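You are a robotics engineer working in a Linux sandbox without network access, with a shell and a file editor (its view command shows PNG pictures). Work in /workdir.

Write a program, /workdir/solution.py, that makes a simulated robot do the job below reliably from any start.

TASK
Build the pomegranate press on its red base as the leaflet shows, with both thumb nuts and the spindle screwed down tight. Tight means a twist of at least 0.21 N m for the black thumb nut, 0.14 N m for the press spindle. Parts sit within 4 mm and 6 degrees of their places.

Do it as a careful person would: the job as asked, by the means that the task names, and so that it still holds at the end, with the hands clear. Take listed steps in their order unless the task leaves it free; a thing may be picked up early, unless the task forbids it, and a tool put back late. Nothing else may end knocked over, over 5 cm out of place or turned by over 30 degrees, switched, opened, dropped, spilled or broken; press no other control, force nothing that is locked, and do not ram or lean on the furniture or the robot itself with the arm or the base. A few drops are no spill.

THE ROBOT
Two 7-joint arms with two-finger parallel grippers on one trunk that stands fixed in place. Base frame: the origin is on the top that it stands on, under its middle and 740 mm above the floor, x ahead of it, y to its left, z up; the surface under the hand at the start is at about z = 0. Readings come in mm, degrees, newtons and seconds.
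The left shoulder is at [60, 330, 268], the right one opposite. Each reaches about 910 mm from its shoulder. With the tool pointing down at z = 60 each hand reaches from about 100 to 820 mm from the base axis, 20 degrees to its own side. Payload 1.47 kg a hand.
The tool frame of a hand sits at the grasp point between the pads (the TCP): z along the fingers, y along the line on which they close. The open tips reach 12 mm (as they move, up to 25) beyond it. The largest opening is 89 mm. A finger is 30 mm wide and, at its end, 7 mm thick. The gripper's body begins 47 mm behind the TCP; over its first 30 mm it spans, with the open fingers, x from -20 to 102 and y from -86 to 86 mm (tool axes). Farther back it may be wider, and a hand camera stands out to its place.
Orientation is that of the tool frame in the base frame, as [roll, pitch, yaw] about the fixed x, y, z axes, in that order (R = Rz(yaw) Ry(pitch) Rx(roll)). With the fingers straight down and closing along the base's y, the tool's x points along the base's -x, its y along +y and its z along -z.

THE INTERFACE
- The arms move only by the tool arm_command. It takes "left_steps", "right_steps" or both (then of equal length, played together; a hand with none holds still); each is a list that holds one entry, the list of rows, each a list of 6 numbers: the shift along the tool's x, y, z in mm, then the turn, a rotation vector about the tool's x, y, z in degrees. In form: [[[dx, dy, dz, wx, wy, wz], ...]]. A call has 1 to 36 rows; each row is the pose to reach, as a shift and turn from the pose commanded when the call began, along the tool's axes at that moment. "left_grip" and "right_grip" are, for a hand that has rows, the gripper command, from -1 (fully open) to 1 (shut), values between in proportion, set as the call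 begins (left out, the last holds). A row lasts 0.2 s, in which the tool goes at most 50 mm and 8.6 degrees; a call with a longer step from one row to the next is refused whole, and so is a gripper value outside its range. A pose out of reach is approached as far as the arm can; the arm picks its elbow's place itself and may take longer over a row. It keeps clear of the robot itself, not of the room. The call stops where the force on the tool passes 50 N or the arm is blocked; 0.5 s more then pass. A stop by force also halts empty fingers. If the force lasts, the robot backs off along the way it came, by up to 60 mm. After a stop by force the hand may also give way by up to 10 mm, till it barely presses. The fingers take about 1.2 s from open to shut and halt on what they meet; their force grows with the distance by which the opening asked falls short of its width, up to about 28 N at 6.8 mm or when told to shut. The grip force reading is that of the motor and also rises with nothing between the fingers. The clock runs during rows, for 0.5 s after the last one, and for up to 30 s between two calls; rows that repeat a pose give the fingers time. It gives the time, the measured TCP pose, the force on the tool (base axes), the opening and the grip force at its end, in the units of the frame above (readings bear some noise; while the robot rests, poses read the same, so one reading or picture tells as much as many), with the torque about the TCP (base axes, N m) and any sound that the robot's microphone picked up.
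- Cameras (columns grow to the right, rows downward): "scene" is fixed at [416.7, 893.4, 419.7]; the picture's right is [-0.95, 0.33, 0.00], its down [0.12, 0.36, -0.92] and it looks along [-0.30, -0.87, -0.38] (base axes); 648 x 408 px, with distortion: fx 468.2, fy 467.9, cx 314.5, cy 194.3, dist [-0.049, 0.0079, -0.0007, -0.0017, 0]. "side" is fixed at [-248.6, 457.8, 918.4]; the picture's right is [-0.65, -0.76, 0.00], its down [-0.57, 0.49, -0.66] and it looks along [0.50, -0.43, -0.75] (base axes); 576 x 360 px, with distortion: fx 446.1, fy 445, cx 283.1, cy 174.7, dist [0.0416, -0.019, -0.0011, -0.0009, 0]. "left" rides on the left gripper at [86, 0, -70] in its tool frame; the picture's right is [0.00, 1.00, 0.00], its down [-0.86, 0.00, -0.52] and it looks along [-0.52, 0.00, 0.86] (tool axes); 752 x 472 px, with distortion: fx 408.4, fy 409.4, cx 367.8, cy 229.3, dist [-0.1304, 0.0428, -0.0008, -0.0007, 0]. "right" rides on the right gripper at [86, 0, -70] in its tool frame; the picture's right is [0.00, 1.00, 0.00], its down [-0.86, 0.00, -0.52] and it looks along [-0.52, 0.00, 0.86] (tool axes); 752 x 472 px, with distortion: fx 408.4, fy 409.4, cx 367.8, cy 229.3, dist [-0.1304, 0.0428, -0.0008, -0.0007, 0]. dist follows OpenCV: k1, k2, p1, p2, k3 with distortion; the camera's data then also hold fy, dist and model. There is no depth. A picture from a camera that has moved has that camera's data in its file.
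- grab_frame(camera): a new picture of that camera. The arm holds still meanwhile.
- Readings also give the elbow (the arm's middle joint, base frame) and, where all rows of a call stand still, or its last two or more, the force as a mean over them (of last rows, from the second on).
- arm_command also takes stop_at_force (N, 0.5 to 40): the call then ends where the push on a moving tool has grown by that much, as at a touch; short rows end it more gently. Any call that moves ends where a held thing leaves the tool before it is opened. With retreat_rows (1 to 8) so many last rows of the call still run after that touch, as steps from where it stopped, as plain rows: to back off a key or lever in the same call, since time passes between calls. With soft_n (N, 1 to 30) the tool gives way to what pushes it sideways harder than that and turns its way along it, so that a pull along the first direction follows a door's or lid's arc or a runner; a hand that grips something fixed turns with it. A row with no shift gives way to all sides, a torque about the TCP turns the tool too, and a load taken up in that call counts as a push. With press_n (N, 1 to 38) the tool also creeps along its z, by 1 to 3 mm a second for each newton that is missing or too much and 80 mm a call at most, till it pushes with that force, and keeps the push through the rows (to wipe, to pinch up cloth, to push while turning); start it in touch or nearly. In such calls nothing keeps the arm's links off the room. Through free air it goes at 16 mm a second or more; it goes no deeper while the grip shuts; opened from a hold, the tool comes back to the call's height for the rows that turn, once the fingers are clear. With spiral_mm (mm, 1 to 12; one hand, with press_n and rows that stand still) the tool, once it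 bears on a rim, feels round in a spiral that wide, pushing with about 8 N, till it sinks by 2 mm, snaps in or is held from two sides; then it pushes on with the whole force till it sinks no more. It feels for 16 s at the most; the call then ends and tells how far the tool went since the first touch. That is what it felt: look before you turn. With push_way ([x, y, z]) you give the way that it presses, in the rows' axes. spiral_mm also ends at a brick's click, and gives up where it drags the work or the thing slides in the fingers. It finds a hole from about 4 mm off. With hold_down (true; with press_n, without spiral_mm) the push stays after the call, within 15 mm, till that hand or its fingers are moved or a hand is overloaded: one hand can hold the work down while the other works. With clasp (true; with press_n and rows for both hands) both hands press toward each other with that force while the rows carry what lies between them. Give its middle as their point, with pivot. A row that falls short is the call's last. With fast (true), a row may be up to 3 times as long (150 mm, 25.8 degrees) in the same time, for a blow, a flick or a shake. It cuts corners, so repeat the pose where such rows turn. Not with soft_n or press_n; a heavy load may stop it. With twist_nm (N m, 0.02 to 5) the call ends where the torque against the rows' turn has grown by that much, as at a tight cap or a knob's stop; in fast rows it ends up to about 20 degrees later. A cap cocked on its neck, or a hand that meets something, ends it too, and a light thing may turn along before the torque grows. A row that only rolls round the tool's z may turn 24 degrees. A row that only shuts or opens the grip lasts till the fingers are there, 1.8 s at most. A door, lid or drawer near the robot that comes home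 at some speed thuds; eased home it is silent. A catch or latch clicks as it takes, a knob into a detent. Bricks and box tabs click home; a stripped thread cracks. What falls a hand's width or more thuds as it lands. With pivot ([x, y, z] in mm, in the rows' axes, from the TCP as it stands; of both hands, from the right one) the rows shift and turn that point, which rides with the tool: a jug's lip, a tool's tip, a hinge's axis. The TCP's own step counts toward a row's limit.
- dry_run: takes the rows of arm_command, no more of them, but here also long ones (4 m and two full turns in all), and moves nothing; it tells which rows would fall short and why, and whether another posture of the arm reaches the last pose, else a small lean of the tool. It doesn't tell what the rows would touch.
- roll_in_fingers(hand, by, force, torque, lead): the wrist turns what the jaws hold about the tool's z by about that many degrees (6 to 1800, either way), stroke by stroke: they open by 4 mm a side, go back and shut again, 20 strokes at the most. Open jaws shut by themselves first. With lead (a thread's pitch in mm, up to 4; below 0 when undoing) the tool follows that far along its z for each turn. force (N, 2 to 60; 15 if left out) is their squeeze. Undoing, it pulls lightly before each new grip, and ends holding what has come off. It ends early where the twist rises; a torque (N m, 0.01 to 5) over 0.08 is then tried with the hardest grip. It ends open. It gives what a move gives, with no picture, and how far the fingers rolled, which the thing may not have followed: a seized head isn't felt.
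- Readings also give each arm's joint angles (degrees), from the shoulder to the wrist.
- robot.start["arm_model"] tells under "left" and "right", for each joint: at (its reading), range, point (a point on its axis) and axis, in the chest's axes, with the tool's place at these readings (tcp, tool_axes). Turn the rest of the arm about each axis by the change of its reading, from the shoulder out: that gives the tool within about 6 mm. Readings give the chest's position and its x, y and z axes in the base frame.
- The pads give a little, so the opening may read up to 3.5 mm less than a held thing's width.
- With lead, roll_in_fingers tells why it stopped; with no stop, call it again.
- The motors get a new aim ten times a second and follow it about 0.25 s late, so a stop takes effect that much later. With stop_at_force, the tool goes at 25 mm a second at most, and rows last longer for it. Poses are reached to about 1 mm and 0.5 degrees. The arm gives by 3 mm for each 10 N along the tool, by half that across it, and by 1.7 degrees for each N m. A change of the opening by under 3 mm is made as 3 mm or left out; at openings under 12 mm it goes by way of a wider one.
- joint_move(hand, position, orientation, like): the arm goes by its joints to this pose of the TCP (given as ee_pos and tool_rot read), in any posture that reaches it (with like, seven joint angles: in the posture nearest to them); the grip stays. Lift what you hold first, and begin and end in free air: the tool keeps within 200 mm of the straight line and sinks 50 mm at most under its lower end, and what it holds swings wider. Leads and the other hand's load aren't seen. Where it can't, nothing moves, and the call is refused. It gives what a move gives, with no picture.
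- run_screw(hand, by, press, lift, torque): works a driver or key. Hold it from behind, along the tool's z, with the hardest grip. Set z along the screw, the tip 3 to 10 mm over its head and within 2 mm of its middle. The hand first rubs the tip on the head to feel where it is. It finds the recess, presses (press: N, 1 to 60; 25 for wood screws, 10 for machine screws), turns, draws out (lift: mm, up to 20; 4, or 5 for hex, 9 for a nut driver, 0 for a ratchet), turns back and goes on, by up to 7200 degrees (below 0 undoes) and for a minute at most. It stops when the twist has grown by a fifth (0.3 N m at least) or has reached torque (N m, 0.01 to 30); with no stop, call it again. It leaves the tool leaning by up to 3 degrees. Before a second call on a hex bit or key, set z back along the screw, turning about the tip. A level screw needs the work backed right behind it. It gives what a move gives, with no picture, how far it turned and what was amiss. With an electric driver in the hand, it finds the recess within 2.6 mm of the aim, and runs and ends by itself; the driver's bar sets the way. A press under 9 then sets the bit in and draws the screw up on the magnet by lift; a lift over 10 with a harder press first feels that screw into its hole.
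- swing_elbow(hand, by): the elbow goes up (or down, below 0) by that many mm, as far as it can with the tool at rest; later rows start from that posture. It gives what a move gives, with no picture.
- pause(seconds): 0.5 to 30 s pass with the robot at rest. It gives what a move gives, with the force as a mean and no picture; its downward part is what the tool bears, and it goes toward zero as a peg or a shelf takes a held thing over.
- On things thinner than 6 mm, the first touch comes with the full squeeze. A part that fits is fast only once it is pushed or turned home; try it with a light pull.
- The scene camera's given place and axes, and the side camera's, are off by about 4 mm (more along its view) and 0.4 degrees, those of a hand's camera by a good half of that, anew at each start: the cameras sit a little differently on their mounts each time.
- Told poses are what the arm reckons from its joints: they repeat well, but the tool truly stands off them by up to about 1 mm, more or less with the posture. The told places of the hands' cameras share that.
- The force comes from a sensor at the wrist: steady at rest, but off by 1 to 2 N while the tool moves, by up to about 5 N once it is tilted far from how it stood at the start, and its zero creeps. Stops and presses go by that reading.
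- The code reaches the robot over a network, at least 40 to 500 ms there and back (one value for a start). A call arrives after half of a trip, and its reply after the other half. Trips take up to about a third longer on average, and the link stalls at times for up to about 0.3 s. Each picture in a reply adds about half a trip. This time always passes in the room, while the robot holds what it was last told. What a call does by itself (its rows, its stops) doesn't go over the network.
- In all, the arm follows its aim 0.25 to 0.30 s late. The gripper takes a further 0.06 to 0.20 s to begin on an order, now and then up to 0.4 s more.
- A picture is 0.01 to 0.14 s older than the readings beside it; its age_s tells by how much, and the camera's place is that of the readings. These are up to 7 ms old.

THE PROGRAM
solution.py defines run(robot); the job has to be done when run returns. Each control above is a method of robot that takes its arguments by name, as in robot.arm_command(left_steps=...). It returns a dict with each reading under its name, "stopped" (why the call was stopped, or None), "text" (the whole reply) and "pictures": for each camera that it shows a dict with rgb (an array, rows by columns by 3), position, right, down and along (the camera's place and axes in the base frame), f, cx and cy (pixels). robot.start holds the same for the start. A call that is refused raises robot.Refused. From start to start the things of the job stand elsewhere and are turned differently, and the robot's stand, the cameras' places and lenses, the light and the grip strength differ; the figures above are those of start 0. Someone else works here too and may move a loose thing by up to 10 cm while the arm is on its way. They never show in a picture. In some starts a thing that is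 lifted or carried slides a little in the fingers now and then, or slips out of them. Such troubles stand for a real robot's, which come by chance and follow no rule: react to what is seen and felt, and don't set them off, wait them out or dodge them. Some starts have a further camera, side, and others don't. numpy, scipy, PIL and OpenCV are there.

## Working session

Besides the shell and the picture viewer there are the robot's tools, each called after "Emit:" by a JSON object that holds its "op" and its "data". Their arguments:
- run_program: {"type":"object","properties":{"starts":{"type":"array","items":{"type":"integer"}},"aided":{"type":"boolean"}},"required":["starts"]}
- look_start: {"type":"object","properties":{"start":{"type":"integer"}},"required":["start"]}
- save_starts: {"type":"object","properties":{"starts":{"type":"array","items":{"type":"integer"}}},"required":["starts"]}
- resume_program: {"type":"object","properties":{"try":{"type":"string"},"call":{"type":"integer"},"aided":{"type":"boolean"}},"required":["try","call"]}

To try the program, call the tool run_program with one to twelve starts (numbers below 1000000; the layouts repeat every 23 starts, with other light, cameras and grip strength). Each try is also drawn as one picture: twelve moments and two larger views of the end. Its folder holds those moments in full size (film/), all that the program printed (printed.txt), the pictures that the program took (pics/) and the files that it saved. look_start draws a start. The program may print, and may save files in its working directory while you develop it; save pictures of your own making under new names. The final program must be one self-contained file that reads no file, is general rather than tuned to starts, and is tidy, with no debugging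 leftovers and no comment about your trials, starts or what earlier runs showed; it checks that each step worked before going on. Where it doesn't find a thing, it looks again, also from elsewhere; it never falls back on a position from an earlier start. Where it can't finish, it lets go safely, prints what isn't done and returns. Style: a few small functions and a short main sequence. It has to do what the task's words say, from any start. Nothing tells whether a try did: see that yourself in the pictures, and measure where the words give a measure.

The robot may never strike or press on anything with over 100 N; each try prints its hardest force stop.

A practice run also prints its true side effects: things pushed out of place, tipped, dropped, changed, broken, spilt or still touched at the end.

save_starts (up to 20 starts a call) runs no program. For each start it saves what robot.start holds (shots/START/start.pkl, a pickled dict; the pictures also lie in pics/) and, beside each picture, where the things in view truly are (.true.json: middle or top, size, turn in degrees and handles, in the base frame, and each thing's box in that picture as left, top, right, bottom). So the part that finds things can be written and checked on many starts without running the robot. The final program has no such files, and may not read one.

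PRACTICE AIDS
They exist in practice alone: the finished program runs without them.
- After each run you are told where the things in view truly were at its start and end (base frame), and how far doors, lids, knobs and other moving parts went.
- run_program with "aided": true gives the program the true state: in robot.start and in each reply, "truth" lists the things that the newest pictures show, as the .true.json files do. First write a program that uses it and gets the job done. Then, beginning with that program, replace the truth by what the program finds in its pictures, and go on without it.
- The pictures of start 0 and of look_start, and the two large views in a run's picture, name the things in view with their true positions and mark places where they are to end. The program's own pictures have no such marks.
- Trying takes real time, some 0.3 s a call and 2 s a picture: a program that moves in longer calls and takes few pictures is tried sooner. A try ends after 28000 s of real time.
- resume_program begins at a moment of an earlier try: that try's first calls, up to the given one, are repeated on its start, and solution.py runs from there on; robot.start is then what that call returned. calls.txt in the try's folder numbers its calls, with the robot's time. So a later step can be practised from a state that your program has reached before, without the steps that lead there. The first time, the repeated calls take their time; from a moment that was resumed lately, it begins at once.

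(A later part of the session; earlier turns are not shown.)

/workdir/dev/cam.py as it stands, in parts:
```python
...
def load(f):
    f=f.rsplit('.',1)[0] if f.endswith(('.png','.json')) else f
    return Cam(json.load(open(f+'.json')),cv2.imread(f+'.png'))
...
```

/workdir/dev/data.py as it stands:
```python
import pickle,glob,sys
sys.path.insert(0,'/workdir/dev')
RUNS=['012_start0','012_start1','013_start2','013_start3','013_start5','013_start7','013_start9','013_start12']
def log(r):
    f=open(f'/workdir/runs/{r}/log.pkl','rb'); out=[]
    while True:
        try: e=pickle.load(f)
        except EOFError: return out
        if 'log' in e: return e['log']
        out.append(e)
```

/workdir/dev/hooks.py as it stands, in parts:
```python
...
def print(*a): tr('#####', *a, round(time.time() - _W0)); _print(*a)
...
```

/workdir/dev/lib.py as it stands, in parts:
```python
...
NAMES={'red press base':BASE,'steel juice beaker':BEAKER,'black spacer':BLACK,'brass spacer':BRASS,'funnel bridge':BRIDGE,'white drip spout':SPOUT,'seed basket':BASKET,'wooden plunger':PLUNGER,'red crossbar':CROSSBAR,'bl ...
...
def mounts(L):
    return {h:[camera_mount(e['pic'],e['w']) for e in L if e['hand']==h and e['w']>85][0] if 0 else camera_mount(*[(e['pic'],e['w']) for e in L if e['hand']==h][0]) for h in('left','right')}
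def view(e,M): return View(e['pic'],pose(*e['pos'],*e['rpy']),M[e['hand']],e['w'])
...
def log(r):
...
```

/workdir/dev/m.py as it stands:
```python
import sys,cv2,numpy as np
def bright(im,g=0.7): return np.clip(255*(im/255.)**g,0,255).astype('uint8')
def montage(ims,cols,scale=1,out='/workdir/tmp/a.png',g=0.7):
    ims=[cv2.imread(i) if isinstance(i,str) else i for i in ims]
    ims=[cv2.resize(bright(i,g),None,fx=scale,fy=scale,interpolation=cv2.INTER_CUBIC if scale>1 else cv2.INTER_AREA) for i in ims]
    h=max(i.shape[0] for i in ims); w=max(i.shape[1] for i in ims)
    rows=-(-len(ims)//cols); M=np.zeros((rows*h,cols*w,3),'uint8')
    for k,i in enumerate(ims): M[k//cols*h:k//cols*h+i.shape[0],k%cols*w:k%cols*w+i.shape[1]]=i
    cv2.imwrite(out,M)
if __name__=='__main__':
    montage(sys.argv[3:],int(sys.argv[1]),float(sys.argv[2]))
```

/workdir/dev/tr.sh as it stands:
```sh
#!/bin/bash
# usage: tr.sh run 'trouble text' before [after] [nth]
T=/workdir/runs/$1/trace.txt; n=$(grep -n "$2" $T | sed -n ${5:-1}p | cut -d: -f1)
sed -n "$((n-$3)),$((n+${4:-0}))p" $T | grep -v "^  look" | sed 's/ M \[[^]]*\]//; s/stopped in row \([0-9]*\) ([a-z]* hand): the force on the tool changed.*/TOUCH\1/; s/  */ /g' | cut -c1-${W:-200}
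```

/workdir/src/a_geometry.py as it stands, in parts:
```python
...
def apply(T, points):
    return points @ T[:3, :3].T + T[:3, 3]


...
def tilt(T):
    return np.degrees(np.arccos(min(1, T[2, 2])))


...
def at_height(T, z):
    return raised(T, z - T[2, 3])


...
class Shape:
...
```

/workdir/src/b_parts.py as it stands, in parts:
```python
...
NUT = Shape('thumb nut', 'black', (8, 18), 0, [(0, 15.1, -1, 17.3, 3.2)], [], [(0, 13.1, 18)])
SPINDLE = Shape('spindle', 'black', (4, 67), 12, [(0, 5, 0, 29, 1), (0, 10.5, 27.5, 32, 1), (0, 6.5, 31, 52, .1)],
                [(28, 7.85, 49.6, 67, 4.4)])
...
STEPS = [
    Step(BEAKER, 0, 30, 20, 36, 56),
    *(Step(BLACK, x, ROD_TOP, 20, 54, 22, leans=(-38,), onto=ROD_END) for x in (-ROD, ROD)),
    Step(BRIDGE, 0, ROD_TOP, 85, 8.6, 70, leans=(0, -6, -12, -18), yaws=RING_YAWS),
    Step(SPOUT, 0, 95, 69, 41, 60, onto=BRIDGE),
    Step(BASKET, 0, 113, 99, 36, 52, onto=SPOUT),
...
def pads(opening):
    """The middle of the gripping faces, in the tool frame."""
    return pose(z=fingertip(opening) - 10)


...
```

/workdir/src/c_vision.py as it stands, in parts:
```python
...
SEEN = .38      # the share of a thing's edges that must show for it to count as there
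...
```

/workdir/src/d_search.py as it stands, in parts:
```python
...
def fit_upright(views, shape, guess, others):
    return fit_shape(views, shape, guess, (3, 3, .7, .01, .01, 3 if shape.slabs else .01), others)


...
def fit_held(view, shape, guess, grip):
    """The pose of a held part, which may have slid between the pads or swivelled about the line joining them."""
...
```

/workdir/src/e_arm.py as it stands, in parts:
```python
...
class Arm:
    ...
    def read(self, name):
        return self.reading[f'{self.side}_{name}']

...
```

View /workdir/tmp/a.png

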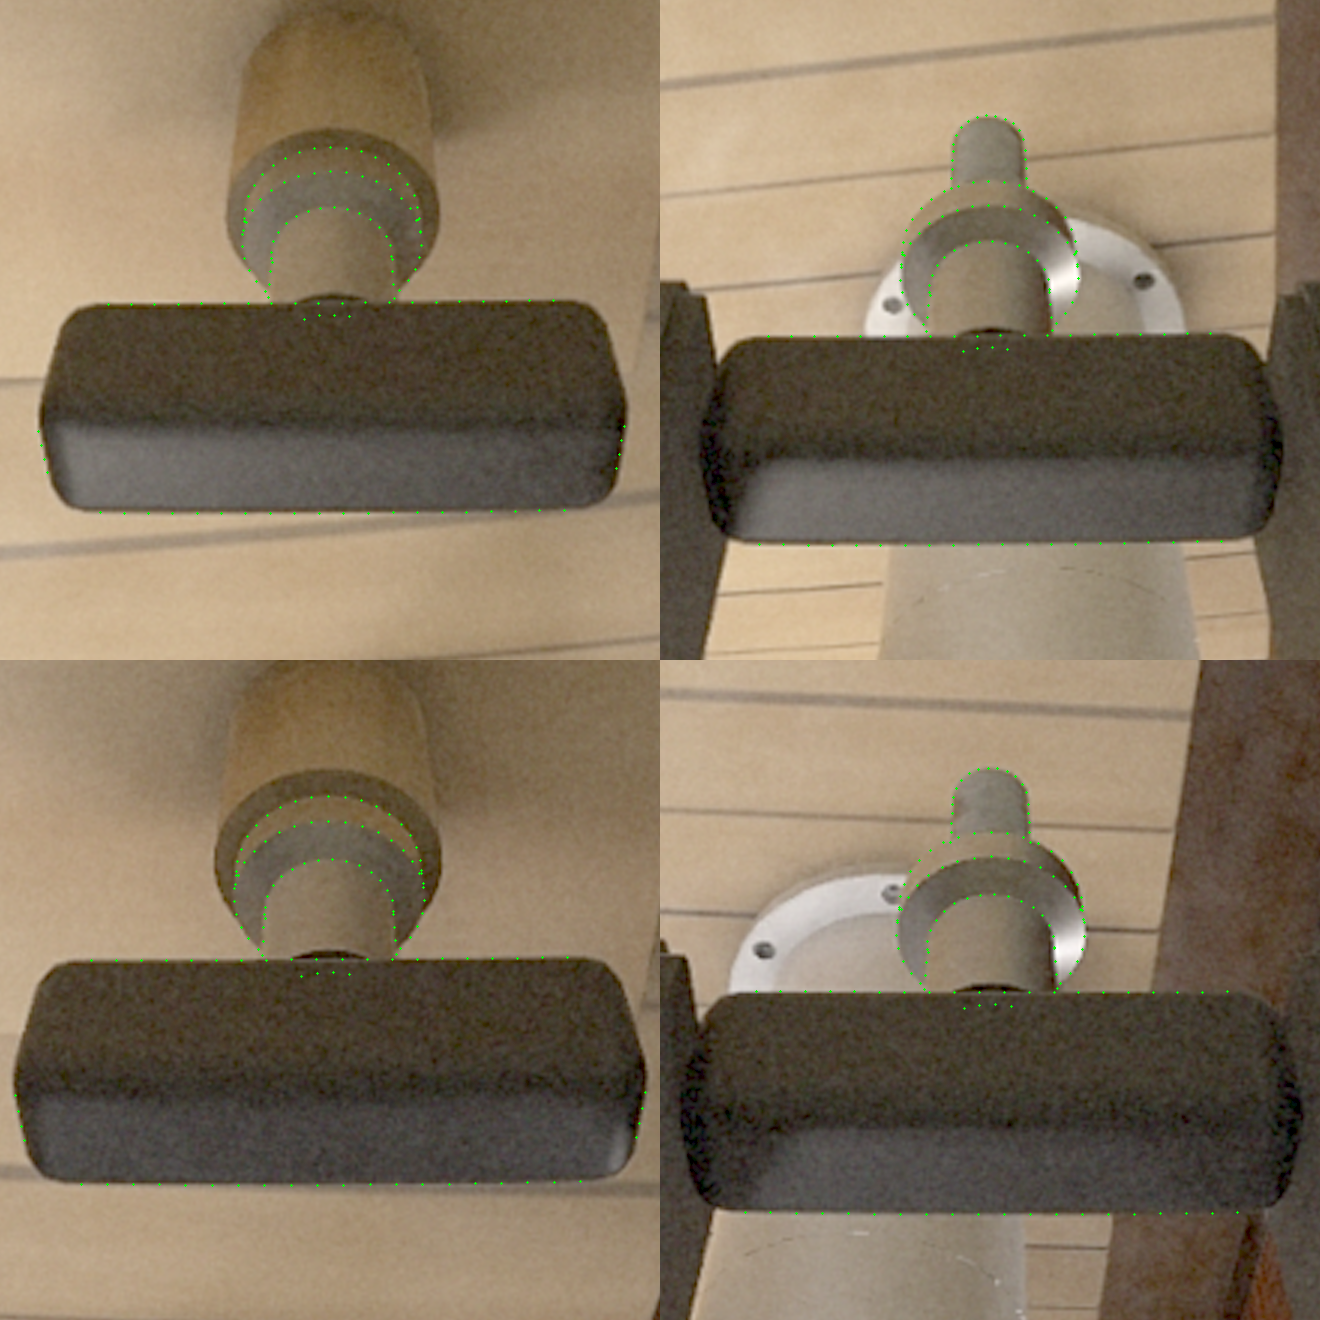

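```bash
cd /workdir; python3 - <<'E'
import re
p='src/b_parts.py'; s=open(p).read()
a=s.index("SPINDLE = Shape("); b=s.index("CROWN = ")
s=s[:a]+"""SPINDLE = Shape('spindle', 'black', (4, 67), 12, [(0, 4.95, 1, 29, 1.4), (0, 10.45, 27, 32, 0), (0, 6.95, 34, 49, 0)],
                [(27.8, 7.83, 49, 66.75, 3.8)])
"""+s[b:]
open(p,'w').write(s)
E
cat > dev/t_sp4.py <<'E'
from lib import *
D=pickle.load(open('/workdir/tmp/sp.pkl','rb')); out=[]
for d in D:
    v=view(d['e'],d['M']); t=d['t']
    if d['tag'].startswith('take'): T,q=fit_upright([v],SPINDLE,at_height(d['fit'][2],12),[])
    else: T,q=fit_held(v,SPINDLE,d['fit'][2],v.hand@pads(56))
    c=apply(T,np.array([0,0,33.5])); out.append((d['s'],d['tag'][:13],q,tilt(T),t['tilt'],*(t['centre']-c)))
import collections
g=collections.defaultdict(list)
for o in out: g[o[:2]].append(o[2:])
for k,a in g.items(): a=np.array(a); print(k,len(a),a.mean(0),a.std(0), 'tilt diff',(a[:,1]-a[:,2]).std().round(2))
E
python3 dev/t_sp4.py
```

```text
(0, 'take<run') 15 [0.68 0.   0.   0.57 0.13 0.79] [0.02 0.   0.   0.3  0.25 0.08] tilt diff 0.0
(0, 'measure<lift') 5 [0.83 0.16 0.   0.43 0.16 0.37] [0.01 0.09 0.   0.18 0.33 0.35] tilt diff 0.09
(0, 'measure<carry') 5 [ 0.82  0.49  0.4  -0.39  0.47  0.21] [0.01 0.25 0.49 0.33 0.17 0.23] tilt diff 0.28
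(0, 'measure<align') 24 [ 0.78  2.75  2.92 -0.3   0.26  0.25] [0.04 1.03 0.7  0.42 0.35 0.56] tilt diff 0.62
(11, 'take<run') 15 [ 0.65  0.    0.   -0.08 -0.06  0.51] [0.02 0.   0.   0.37 0.42 0.12] tilt diff 0.0
(11, 'measure<lift') 5 [ 0.8   0.23  0.    0.03  0.03 -0.27] [0.02 0.12 0.   0.36 0.25 0.24] tilt diff 0.12
(11, 'measure<carry') 5 [ 0.75  0.19  0.2   0.08  0.19 -0.15] [0.01 0.1  0.4  0.16 0.17 0.39] tilt diff 0.32
(11, 'measure<align') 25 [ 0.74  2.94  2.92  0.39  0.11 -0.17] [0.03 1.17 0.98 0.28 0.27 0.42] tilt diff 0.53
(13, 'take<run') 3 [ 0.71  0.    0.    0.22 -0.37  0.48] [0.01 0.   0.   0.13 0.06 0.01] tilt diff 0.0
(13, 'measure<lift') 1 [ 0.81  0.17  0.   -0.12 -0.16  0.48] [0. 0. 0. 0. 0. 0.] tilt diff 0.0
(13, 'measure<carry') 1 [ 0.85  0.62  1.   -0.26 -0.05 -0.3 ] [0. 0. 0. 0. 0. 0.] tilt diff 0.0
(13, 'measure<align') 4 [ 0.78  2.21  2.25  0.34  0.1  -0.52] [0.04 1.19 0.83 0.34 0.25 0.17] tilt diff 0.41
(17, 'take<run') 15 [ 0.72  0.    0.    0.36 -0.17  0.6 ] [0.02 0.   0.   0.36 0.37 0.1 ] tilt diff 0.0
(17, 'measure<lift') 5 [ 0.76  0.1   0.   -0.26  0.01 -0.72] [0.12 0.06 0.   1.17 0.37 1.89] tilt diff 0.06
(17, 'measure<carry') 5 [ 0.74  0.27  0.    0.3   0.46 -1.61] [0.17 0.14 0.   1.41 0.6  2.84] tilt diff 0.14
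(17, 'measure<align') 31 [ 0.8   2.96  3.29  0.04  0.13 -0.3 ] [0.04 1.19 0.85 0.36 0.32 0.49] tilt diff 0.54
```

```bash
cd /workdir; cat > dev/t_slip.py <<'E'
from lib import *
SH={s.name:s for s in NAMES.values()}; W={st.shape.name:st.width for st in STEPS}; KEY={v.name:k for k,v in NAMES.items()}
out=[]
for s in (0,4,6,8,10,11,13,15,17,18,20,22):
    r=f'016_start{s}'; L=log(r); M=mounts(L)
    for i,e in enumerate(L):
        if e['tag'].startswith('measure') and e['fits'] and e['truth']:
            n,T,g,q=e['fits'][0]; ts=[t for t in e['truth'] if t['name']==KEY[n]]
            if not ts: continue
            S=SH[n]; c=apply(g,np.array([0,0,S.height/2])); t=min(ts,key=lambda t:norm(c-t['centre']))
            out.append(dict(s=s,i=i,tag=e['tag'],n=n,T=T,g=g,q=q,t=t,M=M,e={k:e[k] for k in('pic','hand','pos','rpy','w')}))
            err=t['centre']-apply(T if q>SEEN else g,np.array([0,0,S.height/2]))
            if n!='spindle' and (norm(t['centre']-c)>3 or norm(err)>2.8 or abs(t['tilt']-tilt(g))>4) or n=='spindle' and norm(err)>5.5: print(s,i,e['tag'],n,f'q{q:.2f} guess err',t['centre']-c,'fit err',err,'tilt',t['tilt'],round(tilt(g),1),round(tilt(T),1)); out[-1]['odd']=1
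    del L
pickle.dump([o for k,o in enumerate(out) if o.get('odd') or k%6==0],open('/workdir/tmp/held.pkl','wb')); print(len(out))
E
python3 dev/t_slip.py
```

```text
6 34 measure<lift funnel bridge q0.79 guess err [-1.05 -0.    0.48] fit err [-0.78  0.32 -0.31] tilt 10 0.2 10.3
6 46 measure<lift funnel bridge q0.70 guess err [-0.58 -0.2  -0.12] fit err [0.51 0.86 0.27] tilt 13 0.1 13.5
10 114 measure<lift thumb nut q0.61 guess err [-1.77  1.78  2.72] fit err [-1.09  0.95  1.56] tilt 0 0.2 0.2
11 232 measure<seat spindle q0.50 guess err [ 1.62  0.46 -3.41] fit err [ 3.39  0.85 -4.85] tilt 4 0.2 0.1
13 92 measure<seat crossbar q0.85 guess err [-0.74  0.15  0.92] fit err [-0.7   0.49  0.72] tilt 5 0.3 4.7
17 144 measure<align spindle q0.60 guess err [ 2.91  1.15 -4.43] fit err [ 3.03  1.18 -4.54] tilt 4 0.2 0.2
17 159 measure<lift spindle q0.36 guess err [-1.6  -0.53 -7.56] fit err [-1.6  -0.53 -7.56] tilt 0 0.1 0.1
18 20 measure<carry black spacer q0.84 guess err [ 3.13 -1.68 -2.8 ] fit err [ 1.86 -1.08 -0.46] tilt 3 0.2 0.2
18 65 measure<lift plunger q0.25 guess err [-0.07  0.33 -8.03] fit err [-0.07  0.33 -8.03] tilt 2 0.1 0.2
897
```

```bash
cd /workdir; dev/tr.sh 016_start6 'tipped' 18 0; echo; dev/tr.sh 016_start18 'crossbar: something' 7 0;  dev/tr.sh 016_start18 'crossbar: something' 7 0 2; cat > dev/t_pic.py <<'E'
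from lib import *
ims=[]
for a in sys.argv[2:]:
    r,ks=a.split(':'); L=log(r)
    for k in ks.split(','):
        im=np.ascontiguousarray(L[int(k)]['pic']['rgb'][...,::-1]); cv2.putText(im,f'{r} {k} {L[int(k)]["tag"]}',(10,25),0,.7,(255,255,0),2); ims.append(im)
    del L
montage(ims,2 if len(ims)<7 else 3,float(sys.argv[1]))
E
grep -n "^  look" runs/016_start18/trace.txt | grep -B3 -A3 "take" | tail -12; python3 dev/t_pic.py .8 016_start6:31,32,33,34
```

```text
 jump take<run t=304.7 l [221.1 395.2 275. ] -132.6 w 88.9 F [0.8, 0.0, 0.4] [-28, -53, 0, 148, 4, 96, 20] 
 grip<take t=305.8 l [221.3 395.2 275. ] -132.7 w 88.9 F [0.6, 0.0, 0.1] [-28, -53, 0, 148, 4, 96, 20] 
 take<run t=314.3 l [221.3 395.1 82.6] -132.7 w 88.9 F [0.6, -0.5, 0.4] [-27, -41, 0, 175, 5, 57, 18] 
 fit take<run funnel bridge q=0.85 [220.2 394.4 12.7] yaw -163.0 tilt 0.0 moved [-0. 0.4 2.8] [ 0. 0. -0.2] true-> [-1.2 0.6 0.3] tilt 0 yaw 17.0
 take<run t=318.4 l [220.5 395.5 55. ] -133.2 w 88.9 F [0.2, -0.1, 0.3] [-26, -34, 0, 177, 5, 48, 16] 
 fit take<run funnel bridge q=0.81 [219.9 394.3 13. ] yaw -163.0 tilt 0.0 moved [-0.3 -0.1 0.3] [ 0. 0. -0.] true-> [-0.9 0.7 0. ] tilt 0 yaw 17.0
 take<run t=322.3 l [221.1 396. 30.2] -133.2 w 88.9 F [0.0, -0.1, -0.3] [-26, -26, -1, 178, 6, 39, 15] 
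 fit take<run funnel bridge q=0.82 [219.9 394.4 13. ] yaw -163.2 tilt 0.0 moved [0. 0.1 0.1] [ 0. 0. -0.2] true-> [-0.9 0.6 -0. ] tilt 0 yaw 17.0
 take<run t=325.5 l [221. 396.1 29.1] -133.2 w 88.9 F [0.4, 0.0, 0.1] [-26, -25, -1, 178, 6, 39, 16] 
 grip<take t=327.7 l [221.1 396.3 29.3] -133.2 w 69.8 F [0.5, -0.2, 0.2] [-26, -25, -1, 178, 6, 39, 15] 
 lift<run t=329.4 l [221.1 395.7 64.7] -133.2 w 69.8 F [0.9, 0.6, -1.2] [-26, -36, 0, 176, 5, 51, 17] 
 lift<run t=331.4 l [246.2 395.4 94.3] -133.2 w 69.8 F [0.4, -0.1, -1.4] [-25, -35, 1, 170, 6, 57, 19] 
 lift<run t=333.3 l [247.3 395.2 254.4] -133.2 w 69.8 F [0.9, 0.1, -0.8] [-25, -47, 0, 149, 5, 90, 21] 
 fit measure<lift funnel bridge q=0.79 [246.4 394.3 238.4] yaw -162.8 tilt 10.3 moved [0.4 0.3 0.9] [-5.3 9.1 0. ] true-> [-0.8 0.3 -0.3] tilt 10 yaw 17.0
##### funnel bridge: it has tipped in the fingers 610

 jump use<inspect t=789.0 r [ 399.9 -520.3 329.7] 60.0 w 88.4 F [0.4, -0.1, 0.2] [-28, -17, -1, 118, 0, 80, 91] 
 jump inspect<run t=792.1 l [270.2 128.4 299.7] -3.5 w 88.8 F [0.2, -0.3, 0.3] [40, -32, 0, 133, 5, 85, -144] 
 fit check_press<inspect base q=0.85 [270.9 128.7 -0. ] yaw -93.4 tilt 0.0 moved [ 0.4 0.1 -0. ] [ 0. 0. -0.1] true-> [-0.9 -0.7 1.5] tilt 0 yaw -93.0
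 jump take<run t=797.4 l [272.1 284.1 275.2] 178.2 w 88.8 F [0.1, -0.4, 0.5] [9, -36, 0, 139, 2, 95, 7] 
 grip<take t=798.9 l [272.2 283.9 275.2] 178.2 w 52.0 F [0.2, -0.4, 0.4] [9, -36, 0, 139, 2, 95, 7] 
 take<run t=806.0 l [272.7 283.7 122.5] 178.3 w 52.0 F [0.9, 0.1, 0.8] [9, -27, 1, 159, 3, 66, 6] TOUCH6
##### crossbar: something is in the way of the hand 1142
 jump use<inspect t=856.4 r [ 399.4 -520.5 329.8] 60.1 w 88.4 F [0.4, 0.3, 0.1] [-29, -17, 0, 118, 0, 80, 90] 
 jump inspect<run t=859.5 l [270.3 126.1 300. ] -3.3 w 88.8 F [0.4, -0.3, 0.2] [41, -31, 0, 133, 4, 85, -144] 
 fit check_press<inspect base q=0.86 [271. 128.3 -0. ] yaw -93.4 tilt 0.0 moved [ 1. 1.5 -0. ] [ 0. 0. -0.1] true-> [-1. -0.3 1.5] tilt 0 yaw -93.0
 jump take<run t=864.8 l [269.4 284. 275. ] 178.5 w 88.8 F [0.5, -0.4, 0.3] [11, -49, 0, 147, 1, 88, 9] 
 grip<take t=867.1 l [268.6 283.8 275.1] 178.4 w 52.0 F [0.4, -0.5, 0.4] [11, -49, 0, 147, 1, 88, 9] 
 take<run t=874.0 l [268.5 284. 125.6] 178.3 w 52.0 F [-0.9, 2.0, 0.9] [11, -42, 1, 169, 2, 60, 8] TOUCH6
##### crossbar: something is in the way of the hand 1219
438:  look 84 take<run [ 360.5 -304.3   89.8]
445:  look 85 measure<lift [ 361.2 -304.4  310.6]
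449:  look 86 measure<carry [276.4 206.8 311.1]
454:  look 87 measure<align [275.1 206.8 285. ]
457:  look 88 measure<align [273.8 207.6 284.7]
467:  look 89 inspect<check [270.7 128.8 299.9]
475:  look 90 take<run [ 365.7 -358.   155.7]
478:  look 91 take<run [ 365.4 -357.3  114.2]
481:  look 92 take<run [ 365.8 -357.3   90. ]
488:  look 93 measure<lift [ 366.3 -357.5  310.6]
492:  look 94 measure<carry [265.7  49.9 311.5]
497:  look 95 measure<align [265.5  51.5 285.7]
```

View /workdir/tmp/a.png

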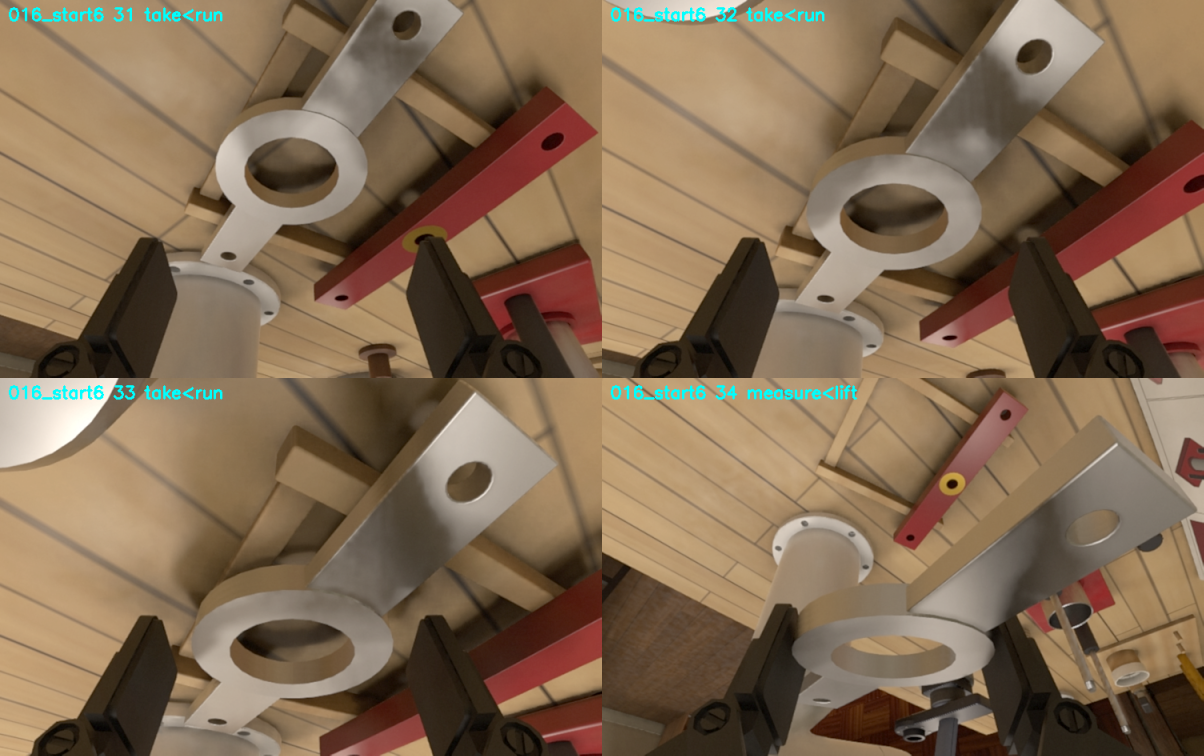

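```bash
cd /workdir; for s in 0 4 6 8 10 11 13 15 17 18 20 22; do echo "-- $s"; awk '/^== /{b=($0~/bridge/); if(b) print} b&&/lift<run|fit measure<lift/' runs/016_start$s/trace.txt | sed 's/ M \[[^]]*\]//; s/  */ /g; s/moved.*//' | cut -c1-130 | awk 'NR%5!=3' ; done | head -70; python3 dev/m.py 2 1.0 runs/016_start6/film/0[3-6]*
```

```text
-- 0
== funnel bridge left grasp yaw 25 lean 12 goal yaw 180
 lift<run t=309.6 l [243.2 378.7 64.4] -133.9 w 69.6 F [-0.5, -0.4, -1.1] [-20, -32, 0, 174, 7, 49, 21] 
 lift<run t=313.0 l [267.6 378. 254.2] -133.9 w 69.6 F [0.2, 0.1, -1.3] [-19, -44, 0, 148, 6, 87, 26] 
 fit measure<lift funnel bridge q=0.84 [267.3 377.2 238.1] yaw -158.8 tilt 0.1 
-- 4
== funnel bridge left grasp yaw -145 lean 6 goal yaw 0
 lift<run t=308.5 l [248.1 392.6 64.9] -146.1 w 69.6 F [0.1, -0.3, -1.9] [-20, -35, 0, 177, 2, 44, 13] 
 lift<run t=311.9 l [248.6 392. 255.4] -146.1 w 69.6 F [0.5, -0.3, -1.4] [-20, -53, 0, 152, 1, 87, 14] 
 fit measure<lift funnel bridge q=0.82 [247.2 391.2 237.5] yaw -1.2 tilt 0.7 
-- 6
== funnel bridge left grasp yaw 30 lean 12 goal yaw 180
 lift<run t=329.4 l [221.1 395.7 64.7] -133.2 w 69.8 F [0.9, 0.6, -1.2] [-26, -36, 0, 176, 5, 51, 17] 
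 lift<run t=333.3 l [247.3 395.2 254.4] -133.2 w 69.8 F [0.9, 0.1, -0.8] [-25, -47, 0, 149, 5, 90, 21] 
 fit measure<lift funnel bridge q=0.79 [246.4 394.3 238.4] yaw -162.8 tilt 10.3 
== funnel bridge left grasp yaw 30 lean 12 goal yaw 180
 lift<run t=457.4 l [220.6 396.5 64.6] -133.2 w 69.8 F [1.2, -0.1, -1.0] [-26, -36, -1, 177, 5, 51, 17] 
 lift<run t=461.1 l [245.6 396.4 254.5] -133.2 w 69.8 F [0.6, -0.1, -1.1] [-25, -48, 0, 149, 4, 90, 21] 
 fit measure<lift funnel bridge q=0.70 [244.3 395. 237.9] yaw -162.6 tilt 13.5 
== funnel bridge left grasp yaw 25 lean 12 goal yaw 180
 lift<run t=586.2 l [221.9 397. 64.3] -137.5 w 69.4 F [-0.1, -0.6, -1.4] [-26, -35, 0, 176, 4, 51, 13] 
 lift<run t=590.0 l [246.7 396.7 254. ] -137.6 w 69.4 F [0.7, -0.6, -1.1] [-25, -47, 0, 149, 4, 90, 17] 
 fit measure<lift funnel bridge q=0.81 [245.4 395.3 237.5] yaw -162.6 tilt 0.5 
-- 8
== funnel bridge left grasp yaw -145 lean 6 goal yaw 0
 lift<run t=348.8 l [327.7 358.8 64.4] -151.3 w 69.6 F [0.3, 0.1, -1.8] [-7, -16, 0, 164, 4, 39, 18] 
 lift<run t=351.9 l [328.8 358.7 254.9] -151.3 w 69.6 F [0.3, 0.4, -1.4] [-8, -36, 0, 143, 2, 79, 20] 
 fit measure<lift funnel bridge q=0.81 [328.1 358.3 238.3] yaw -6.5 tilt 0.3 
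-- 10
== funnel bridge left grasp yaw -35 lean 6 goal yaw 180
 lift<run t=287.4 l [393.4 410.8 64.2] 144.5 w 69.6 F [-0.5, 0.0, -1.2] [-10, -3, -2, 151, -8, 37, -41] 
 lift<run t=290.4 l [393.7 410.8 254.8] 144.5 w 69.6 F [-0.4, 0.1, -1.4] [-9, -22, -2, 134, -5, 73, -44] 
 fit measure<lift funnel bridge q=0.78 [393.1 411.6 237.7] yaw 179.7 tilt 0.2 
-- 11
== funnel bridge left grasp yaw 35 lean 6 goal yaw 180
 lift<run t=296.3 l [307.6 378.1 64.5] -142.1 w 69.5 F [-0.5, -0.2, -1.4] [-14, -21, 1, 167, 4, 39, 22] 
 lift<run t=299.4 l [307.6 377.3 254.5] -142.1 w 69.5 F [-0.7, -0.4, -1.2] [-14, -41, 1, 146, 3, 80, 24] 
 fit measure<lift funnel bridge q=0.83 [306.9 376.6 237.5] yaw -177.2 tilt 0.1 
-- 13
== funnel bridge left grasp yaw 35 lean 6 goal yaw 180
 lift<run t=287.2 l [326.6 374.4 64.3] -145.0 w 69.7 F [0.1, 0.2, -1.3] [-11, -16, 0, 164, 5, 38, 20] 
 lift<run t=290.2 l [326.1 375. 254.9] -144.9 w 69.7 F [-0.2, -0.3, -1.1] [-12, -37, 0, 144, 3, 78, 22] 
 fit measure<lift funnel bridge q=0.81 [325.7 374.5 238.3] yaw 179.9 tilt 0.3 
-- 15
== funnel bridge left grasp yaw -35 lean 0 goal yaw 0
 lift<run t=311.4 l [376.8 393. 64.1] -36.7 w 69.6 F [-0.4, -0.1, -1.6] [-14, -9, 2, 158, 1, 31, 131] 
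 lift<run t=314.7 l [359. 410.6 254.6] -36.6 w 69.6 F [-0.3, -0.4, -1.8] [-15, -33, 0, 142, 0, 71, 128] 
 fit measure<lift funnel bridge q=0.70 [359.9 410.3 237.6] yaw -1.4 tilt 0.3 
-- 17
== funnel bridge left grasp yaw 30 lean 12 goal yaw 180
 lift<run t=287.8 l [238.2 403.9 64.2] -144.3 w 69.9 F [0.5, 0.6, -1.5] [-24, -29, 0, 172, 3, 49, 9] 
 lift<run t=290.9 l [264.1 404.8 255.1] -144.3 w 69.9 F [0.1, 0.6, -0.8] [-23, -42, 0, 146, 3, 88, 12] 
 fit measure<lift funnel bridge q=0.82 [262.5 403.8 238. ] yaw -174.3 tilt 0.1 
-- 18
== funnel bridge left grasp yaw -145 lean 6 goal yaw 0
 lift<run t=332.1 l [269.8 370.2 63.9] -146.6 w 69.6 F [0.0, 0.1, -1.4] [-13, -30, 0, 174, 3, 42, 18] 
 lift<run t=335.1 l [269.8 370.1 254.6] -146.6 w 69.6 F [0.3, 0.0, -1.4] [-13, -50, 0, 151, 2, 84, 20] 
 fit measure<lift funnel bridge q=0.83 [269. 369.5 238. ] yaw -1.4 tilt 0.2 
-- 20
== funnel bridge left grasp yaw 30 lean 6 goal yaw 180
 lift<run t=312.9 l [358.6 415.9 64.6] -147.8 w 69.9 F [-0.1, -0.2, -1.3] [-15, -8, -2, 156, 2, 38, 14] 
 lift<run t=316.2 l [358.2 415.2 254.2] -147.8 w 69.9 F [0.0, -0.2, -1.3] [-15, -28, -1, 138, 1, 76, 16] 
 fit measure<lift funnel bridge q=0.83 [358.3 415.1 237.7] yaw -177.8 tilt 0.1 
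-- 22
== funnel bridge left grasp yaw -35 lean 6 goal yaw 180
 lift<run t=296.1 l [303.9 415. 64.5] 144.7 w 69.4 F [0.3, 0.3, -1.4] [-15, -20, -2, 167, -9, 37, -45] 
 lift<run t=299.5 l [303.5 414.7 254.6] 144.8 w 69.4 F [0.3, 0.2, -1.9] [-14, -41, 0, 147, -5, 78, -49] 
 fit measure<lift funnel bridge q=0.85 [303. 415.6 237.6] yaw 180.0 tilt 0.7 
```

View /workdir/tmp/a.png

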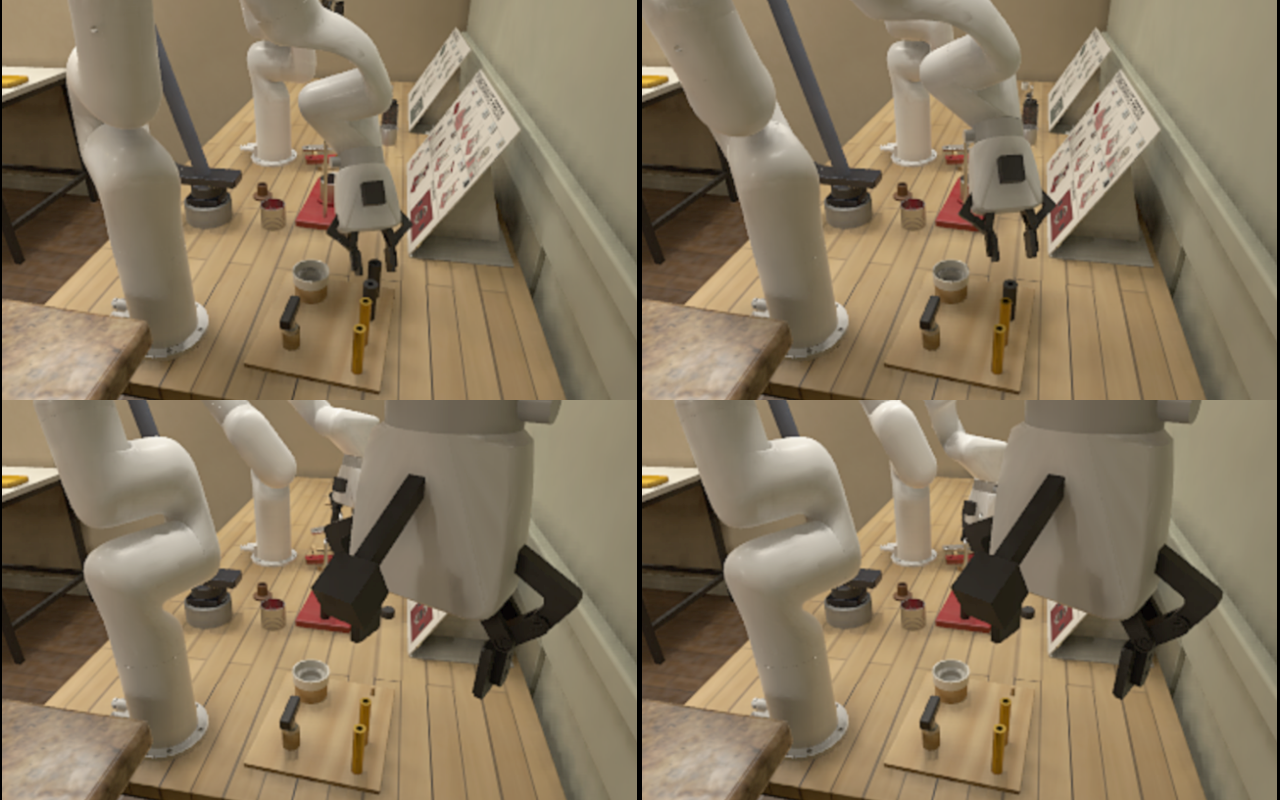

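```bash
cd /workdir; grep "^==" runs/016_start22/trace.txt | sed -n 2,9p; W=260 dev/tr.sh 016_start22 'brass spacer: carrying' 4 3; grep -E "swing<carry" runs/016_start22/trace.txt | sed 's/ M \[[^]]*\]//; s/  */ /g' | cut -c1-150 | sed -n 2,4p; echo; W=330 dev/tr.sh 016_start15 'crossbar: the base' 14 26
```

```text
==  black spacer right grasp yaw 110 lean 38 goal yaw 140
==  black spacer right grasp yaw 120 lean 38 goal yaw 130
==  funnel bridge left grasp yaw -35 lean 6 goal yaw 180
==  drip spout right grasp yaw -30 lean 0 goal yaw 0
==  seed basket right grasp yaw -50 lean 0 goal yaw 40
==  plunger right grasp yaw 70 lean 0 goal yaw 160
==  brass spacer right grasp yaw -60 lean 0 goal yaw 120
==  brass spacer right grasp yaw -60 lean 0 goal yaw 110
 fit measure<lift brass spacer q=0.83 [ 355.9 -276.4 229.9] yaw -179.8 tilt 0.2 moved [0.1 0.1 0.1] [-0.1 0.1 0. ] true-> [ 0.2 -0.4 -0.9] tilt 0 yaw 179.0
['right hand out of reach, approached as far as the arm can: row 26 (row 26: the arm would meet the other arm; short by 8.0 mm and 2.0 degrees)']
 swing<carry t=569.6 r [255.7 196.1 310.8] -37.4 w 15.7 F [0.7, -0.4, -1.8] [53, 18, 20, 82, -6, 82, -69] OUT OF REACH
##### brass spacer: carrying it was stopped 975
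 put_back<fit_part t=570.5 r [255.9 195.7 310.8] -37.5 w 15.7 F [0.8, -0.6, -1.9] [53, 18, 20, 82, -6, 82, -69] 
 swing<put_back t=578.1 r [ 355.3 -276.4 309.8] 120.1 w 15.7 F [0.7, -0.5, -1.7] [-2, -36, 9, 135, 6, 81, 64] 
 swing<put_back t=579.1 r [ 355.8 -276.3 309.9] 120.2 w 15.7 F [1.0, -0.5, -1.8] [-2, -36, 9, 135, 6, 81, 64] 
 swing<carry t=108.4 r [240.7 139.1 275.9] -176.6 w 56.0 F [-1.1, -0.6, -1.3] [69, 19, -14, 87, 28, 95, 48] 
 swing<carry t=169.6 r [240.2 213.8 297.2] 163.0 w 20.5 F [-1.3, -1.0, -1.0] [61, 25, -6, 78, 39, 90, 68] 
 swing<carry t=170.5 r [240.1 213.8 297.2] 163.0 w 20.5 F [-1.2, -1.1, -1.0] [61, 25, -6, 78, 39, 90, 68] 

 fit take<run crossbar q=0.84 [375.4 307. 13.1] yaw -1.7 tilt 0.0 moved [ 0.3 -0.2 0. ] [-0. 0. -0.] true-> [-0.4 0. 0.9] tilt 0 yaw -2.0
 take<run t=729.3 r [370.7 307. 36.7] -1.6 w 52.1 F [0.3, -0.6, -0.4] [68, 57, 1, 65, -22, 54, -97] 
 grip<take t=731.1 r [370.7 306.9 36.7] -1.8 w 28.0 F [0.4, -0.3, 0.1] [68, 57, 1, 64, -22, 54, -97] 
 lift<run t=732.6 r [370.4 307.5 71.9] -1.8 w 28.0 F [0.2, -0.4, -2.3] [68, 54, 2, 64, -22, 58, -98] 
 lift<run t=735.0 r [352.9 289.4 102.2] -1.7 w 28.0 F [1.0, -0.8, -1.9] [68, 46, 2, 73, -23, 57, -97] 
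 lift<run t=737.0 r [352.6 289.6 255. ] -1.7 w 28.0 F [0.1, -0.4, -1.9] [69, 41, 2, 56, -19, 77, -104] 
 fit measure<lift crossbar q=0.89 [357.5 289.2 231.2] yaw -1.8 tilt 0.0 moved [ 0.2 -0. 0.4] [ 0. 0. -0.1] true-> [-0.5 -0.2 0.8] tilt 0 yaw -2.0
 swing<carry t=750.4 r [254.3 111.4 255.4] 99.2 w 28.0 F [-0.2, -0.1, -1.5] [38, -9, 23, 126, 19, 50, 131] 
 swing<carry t=751.3 r [254.1 110.7 255. ] 99.3 w 28.0 F [0.2, 0.0, -1.6] [38, -9, 23, 126, 19, 50, 131] 
 fit measure<carry crossbar q=0.85 [253.4 115. 231.4] yaw 99.2 tilt 0.2 moved [ 0.1 -0.4 0. ] [0. 0.1 0. ] true-> [ 0.6 -0. 0.6] tilt 0 yaw 99.0
 fit carry<run base q=0.00 [254. 115.1 -0. ] yaw -80.6 tilt 0.0 moved [0. 0. 0.] [ 0. 0. -0.] true-> [ 0. -0.1 1.5] tilt 0 yaw -81.0
##### crossbar: the base is not where it was 1068
 put_back<fit_part t=754.6 r [254.1 110.7 255. ] 99.3 w 28.0 F [0.0, -0.1, -1.5] [38, -9, 23, 126, 19, 50, 131] 
 swing<put_back t=766.7 r [371.2 307.1 255.1] -1.8 w 28.0 F [-0.2, 0.2, -2.0] [69, 52, 1, 38, -18, 84, -107] 
 swing<put_back t=767.6 r [371.1 307. 254.8] -1.8 w 28.0 F [0.3, -0.3, -1.9] [69, 52, 2, 39, -18, 84, -107] 
 put_back<fit_part t=774.8 r [371.7 307.6 97.6] -1.8 w 28.0 F [0.5, -0.4, -1.9] [68, 52, 2, 63, -21, 60, -100] 
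 put_back<fit_part t=778.0 r [371.6 308.1 36.8] -1.8 w 28.0 F [0.4, -0.3, 1.5] [67, 58, 2, 64, -23, 54, -97] 
 grip<release t=779.1 r [371.2 307.5 34.9] -1.8 w 37.4 F [0.5, -0.3, -0.1] [67, 58, 2, 64, -23, 54, -97] 
 release<put_back t=780.3 r [371.9 307.2 65.2] -1.8 w 37.4 F [0.5, 0.3, -0.9] [67, 55, 2, 64, -22, 57, -98] 
['right hand out of reach, approached as far as the arm can: row 7 (row 7: the arm is stretched; short by 11.0 mm and 0.0 degrees)']
 release<put_back t=782.5 r [370.9 307.2 280. ] -1.4 w 37.4 F [0.6, -0.2, 0.5] [70, 60, 0, 21, -17, 93, -110] OUT OF REACH
 grip<release t=784.3 r [370.4 306.6 279.2] -1.5 w 88.9 F [-0.1, -0.1, -0.1] [70, 60, 0, 21, -17, 94, -110] 
##### crossbar: the right arm did not get where it was sent 1104
##### crossbar: the right arm did not get where it was sent 1106
##### crossbar: the right arm did not get where it was sent 1107
 jump use<survey t=792.8 r [ 399.4 -520.7 330.4] 59.8 w 88.9 F [0.2, 0.1, 0.1] [-29, -17, 0, 118, 0, 80, 91] 
 jump survey<fit_part t=796.6 l [265. 170. 299.7] 179.9 w 88.9 F [0.3, -1.0, -0.2] [53, -61, 2, 156, -19, 72, 57] 
 jump survey<fit_part t=799.8 l [465.4 190.6 299.6] -180.0 w 88.9 F [0.1, -0.9, -0.2] [23, -26, 0, 138, -13, 46, 30] 
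 jump survey<fit_part t=803.3 l [395.1 410.4 299.7] 179.9 w 88.9 F [0.1, -1.2, -0.3] [-17, -47, 0, 152, 9, 51, -21] 
 jump use<survey t=808.0 l [165.1 715. 329.6] 165.0 w 88.9 F [0.3, 0.3, 0.5] [-74, -16, -1, 116, 0, 79, -90] 
 jump survey<fit_part t=810.9 r [264.8 40.2 300. ] 149.9 w 88.9 F [0.2, -0.6, -0.4] [71, -8, 3, 116, -24, 80, 110] 
 jump survey<fit_part t=814.0 r [465.8 39.6 299.8] 129.9 w 88.9 F [0.2, -1.0, -0.4] [53, 17, 0, 85, -24, 84, 106] 
 jump survey<fit_part t=817.7 r [ 274.2 -160.3 299.8] 150.1 w 88.9 F [0.3, -0.4, -0.8] [56, -46, 3, 146, -24, 79, 92] 
```

```bash
cd /workdir; grep -n -E "^ *(7[0-9][0-9]|[0-9]+)[ .:].*(78[4-9]|79[0-2])\.[0-9]" runs/016_start15/calls.txt | cut -c1-420 | head; head -3 runs/016_start15/calls.txt | cut -c1-300; python3 dev/t_pic.py .55 016_start15:0,1,2,3,4,5,6
```

```text
383:383 784.3 s arm_command
384:384 787.4 s joint_move
385:385 788.9 s joint_move
386:386 790.3 s joint_move
387:387 792.8 s joint_move
1 5.4 s joint_move
2 10.5 s joint_move
3 11.8 s pause
```

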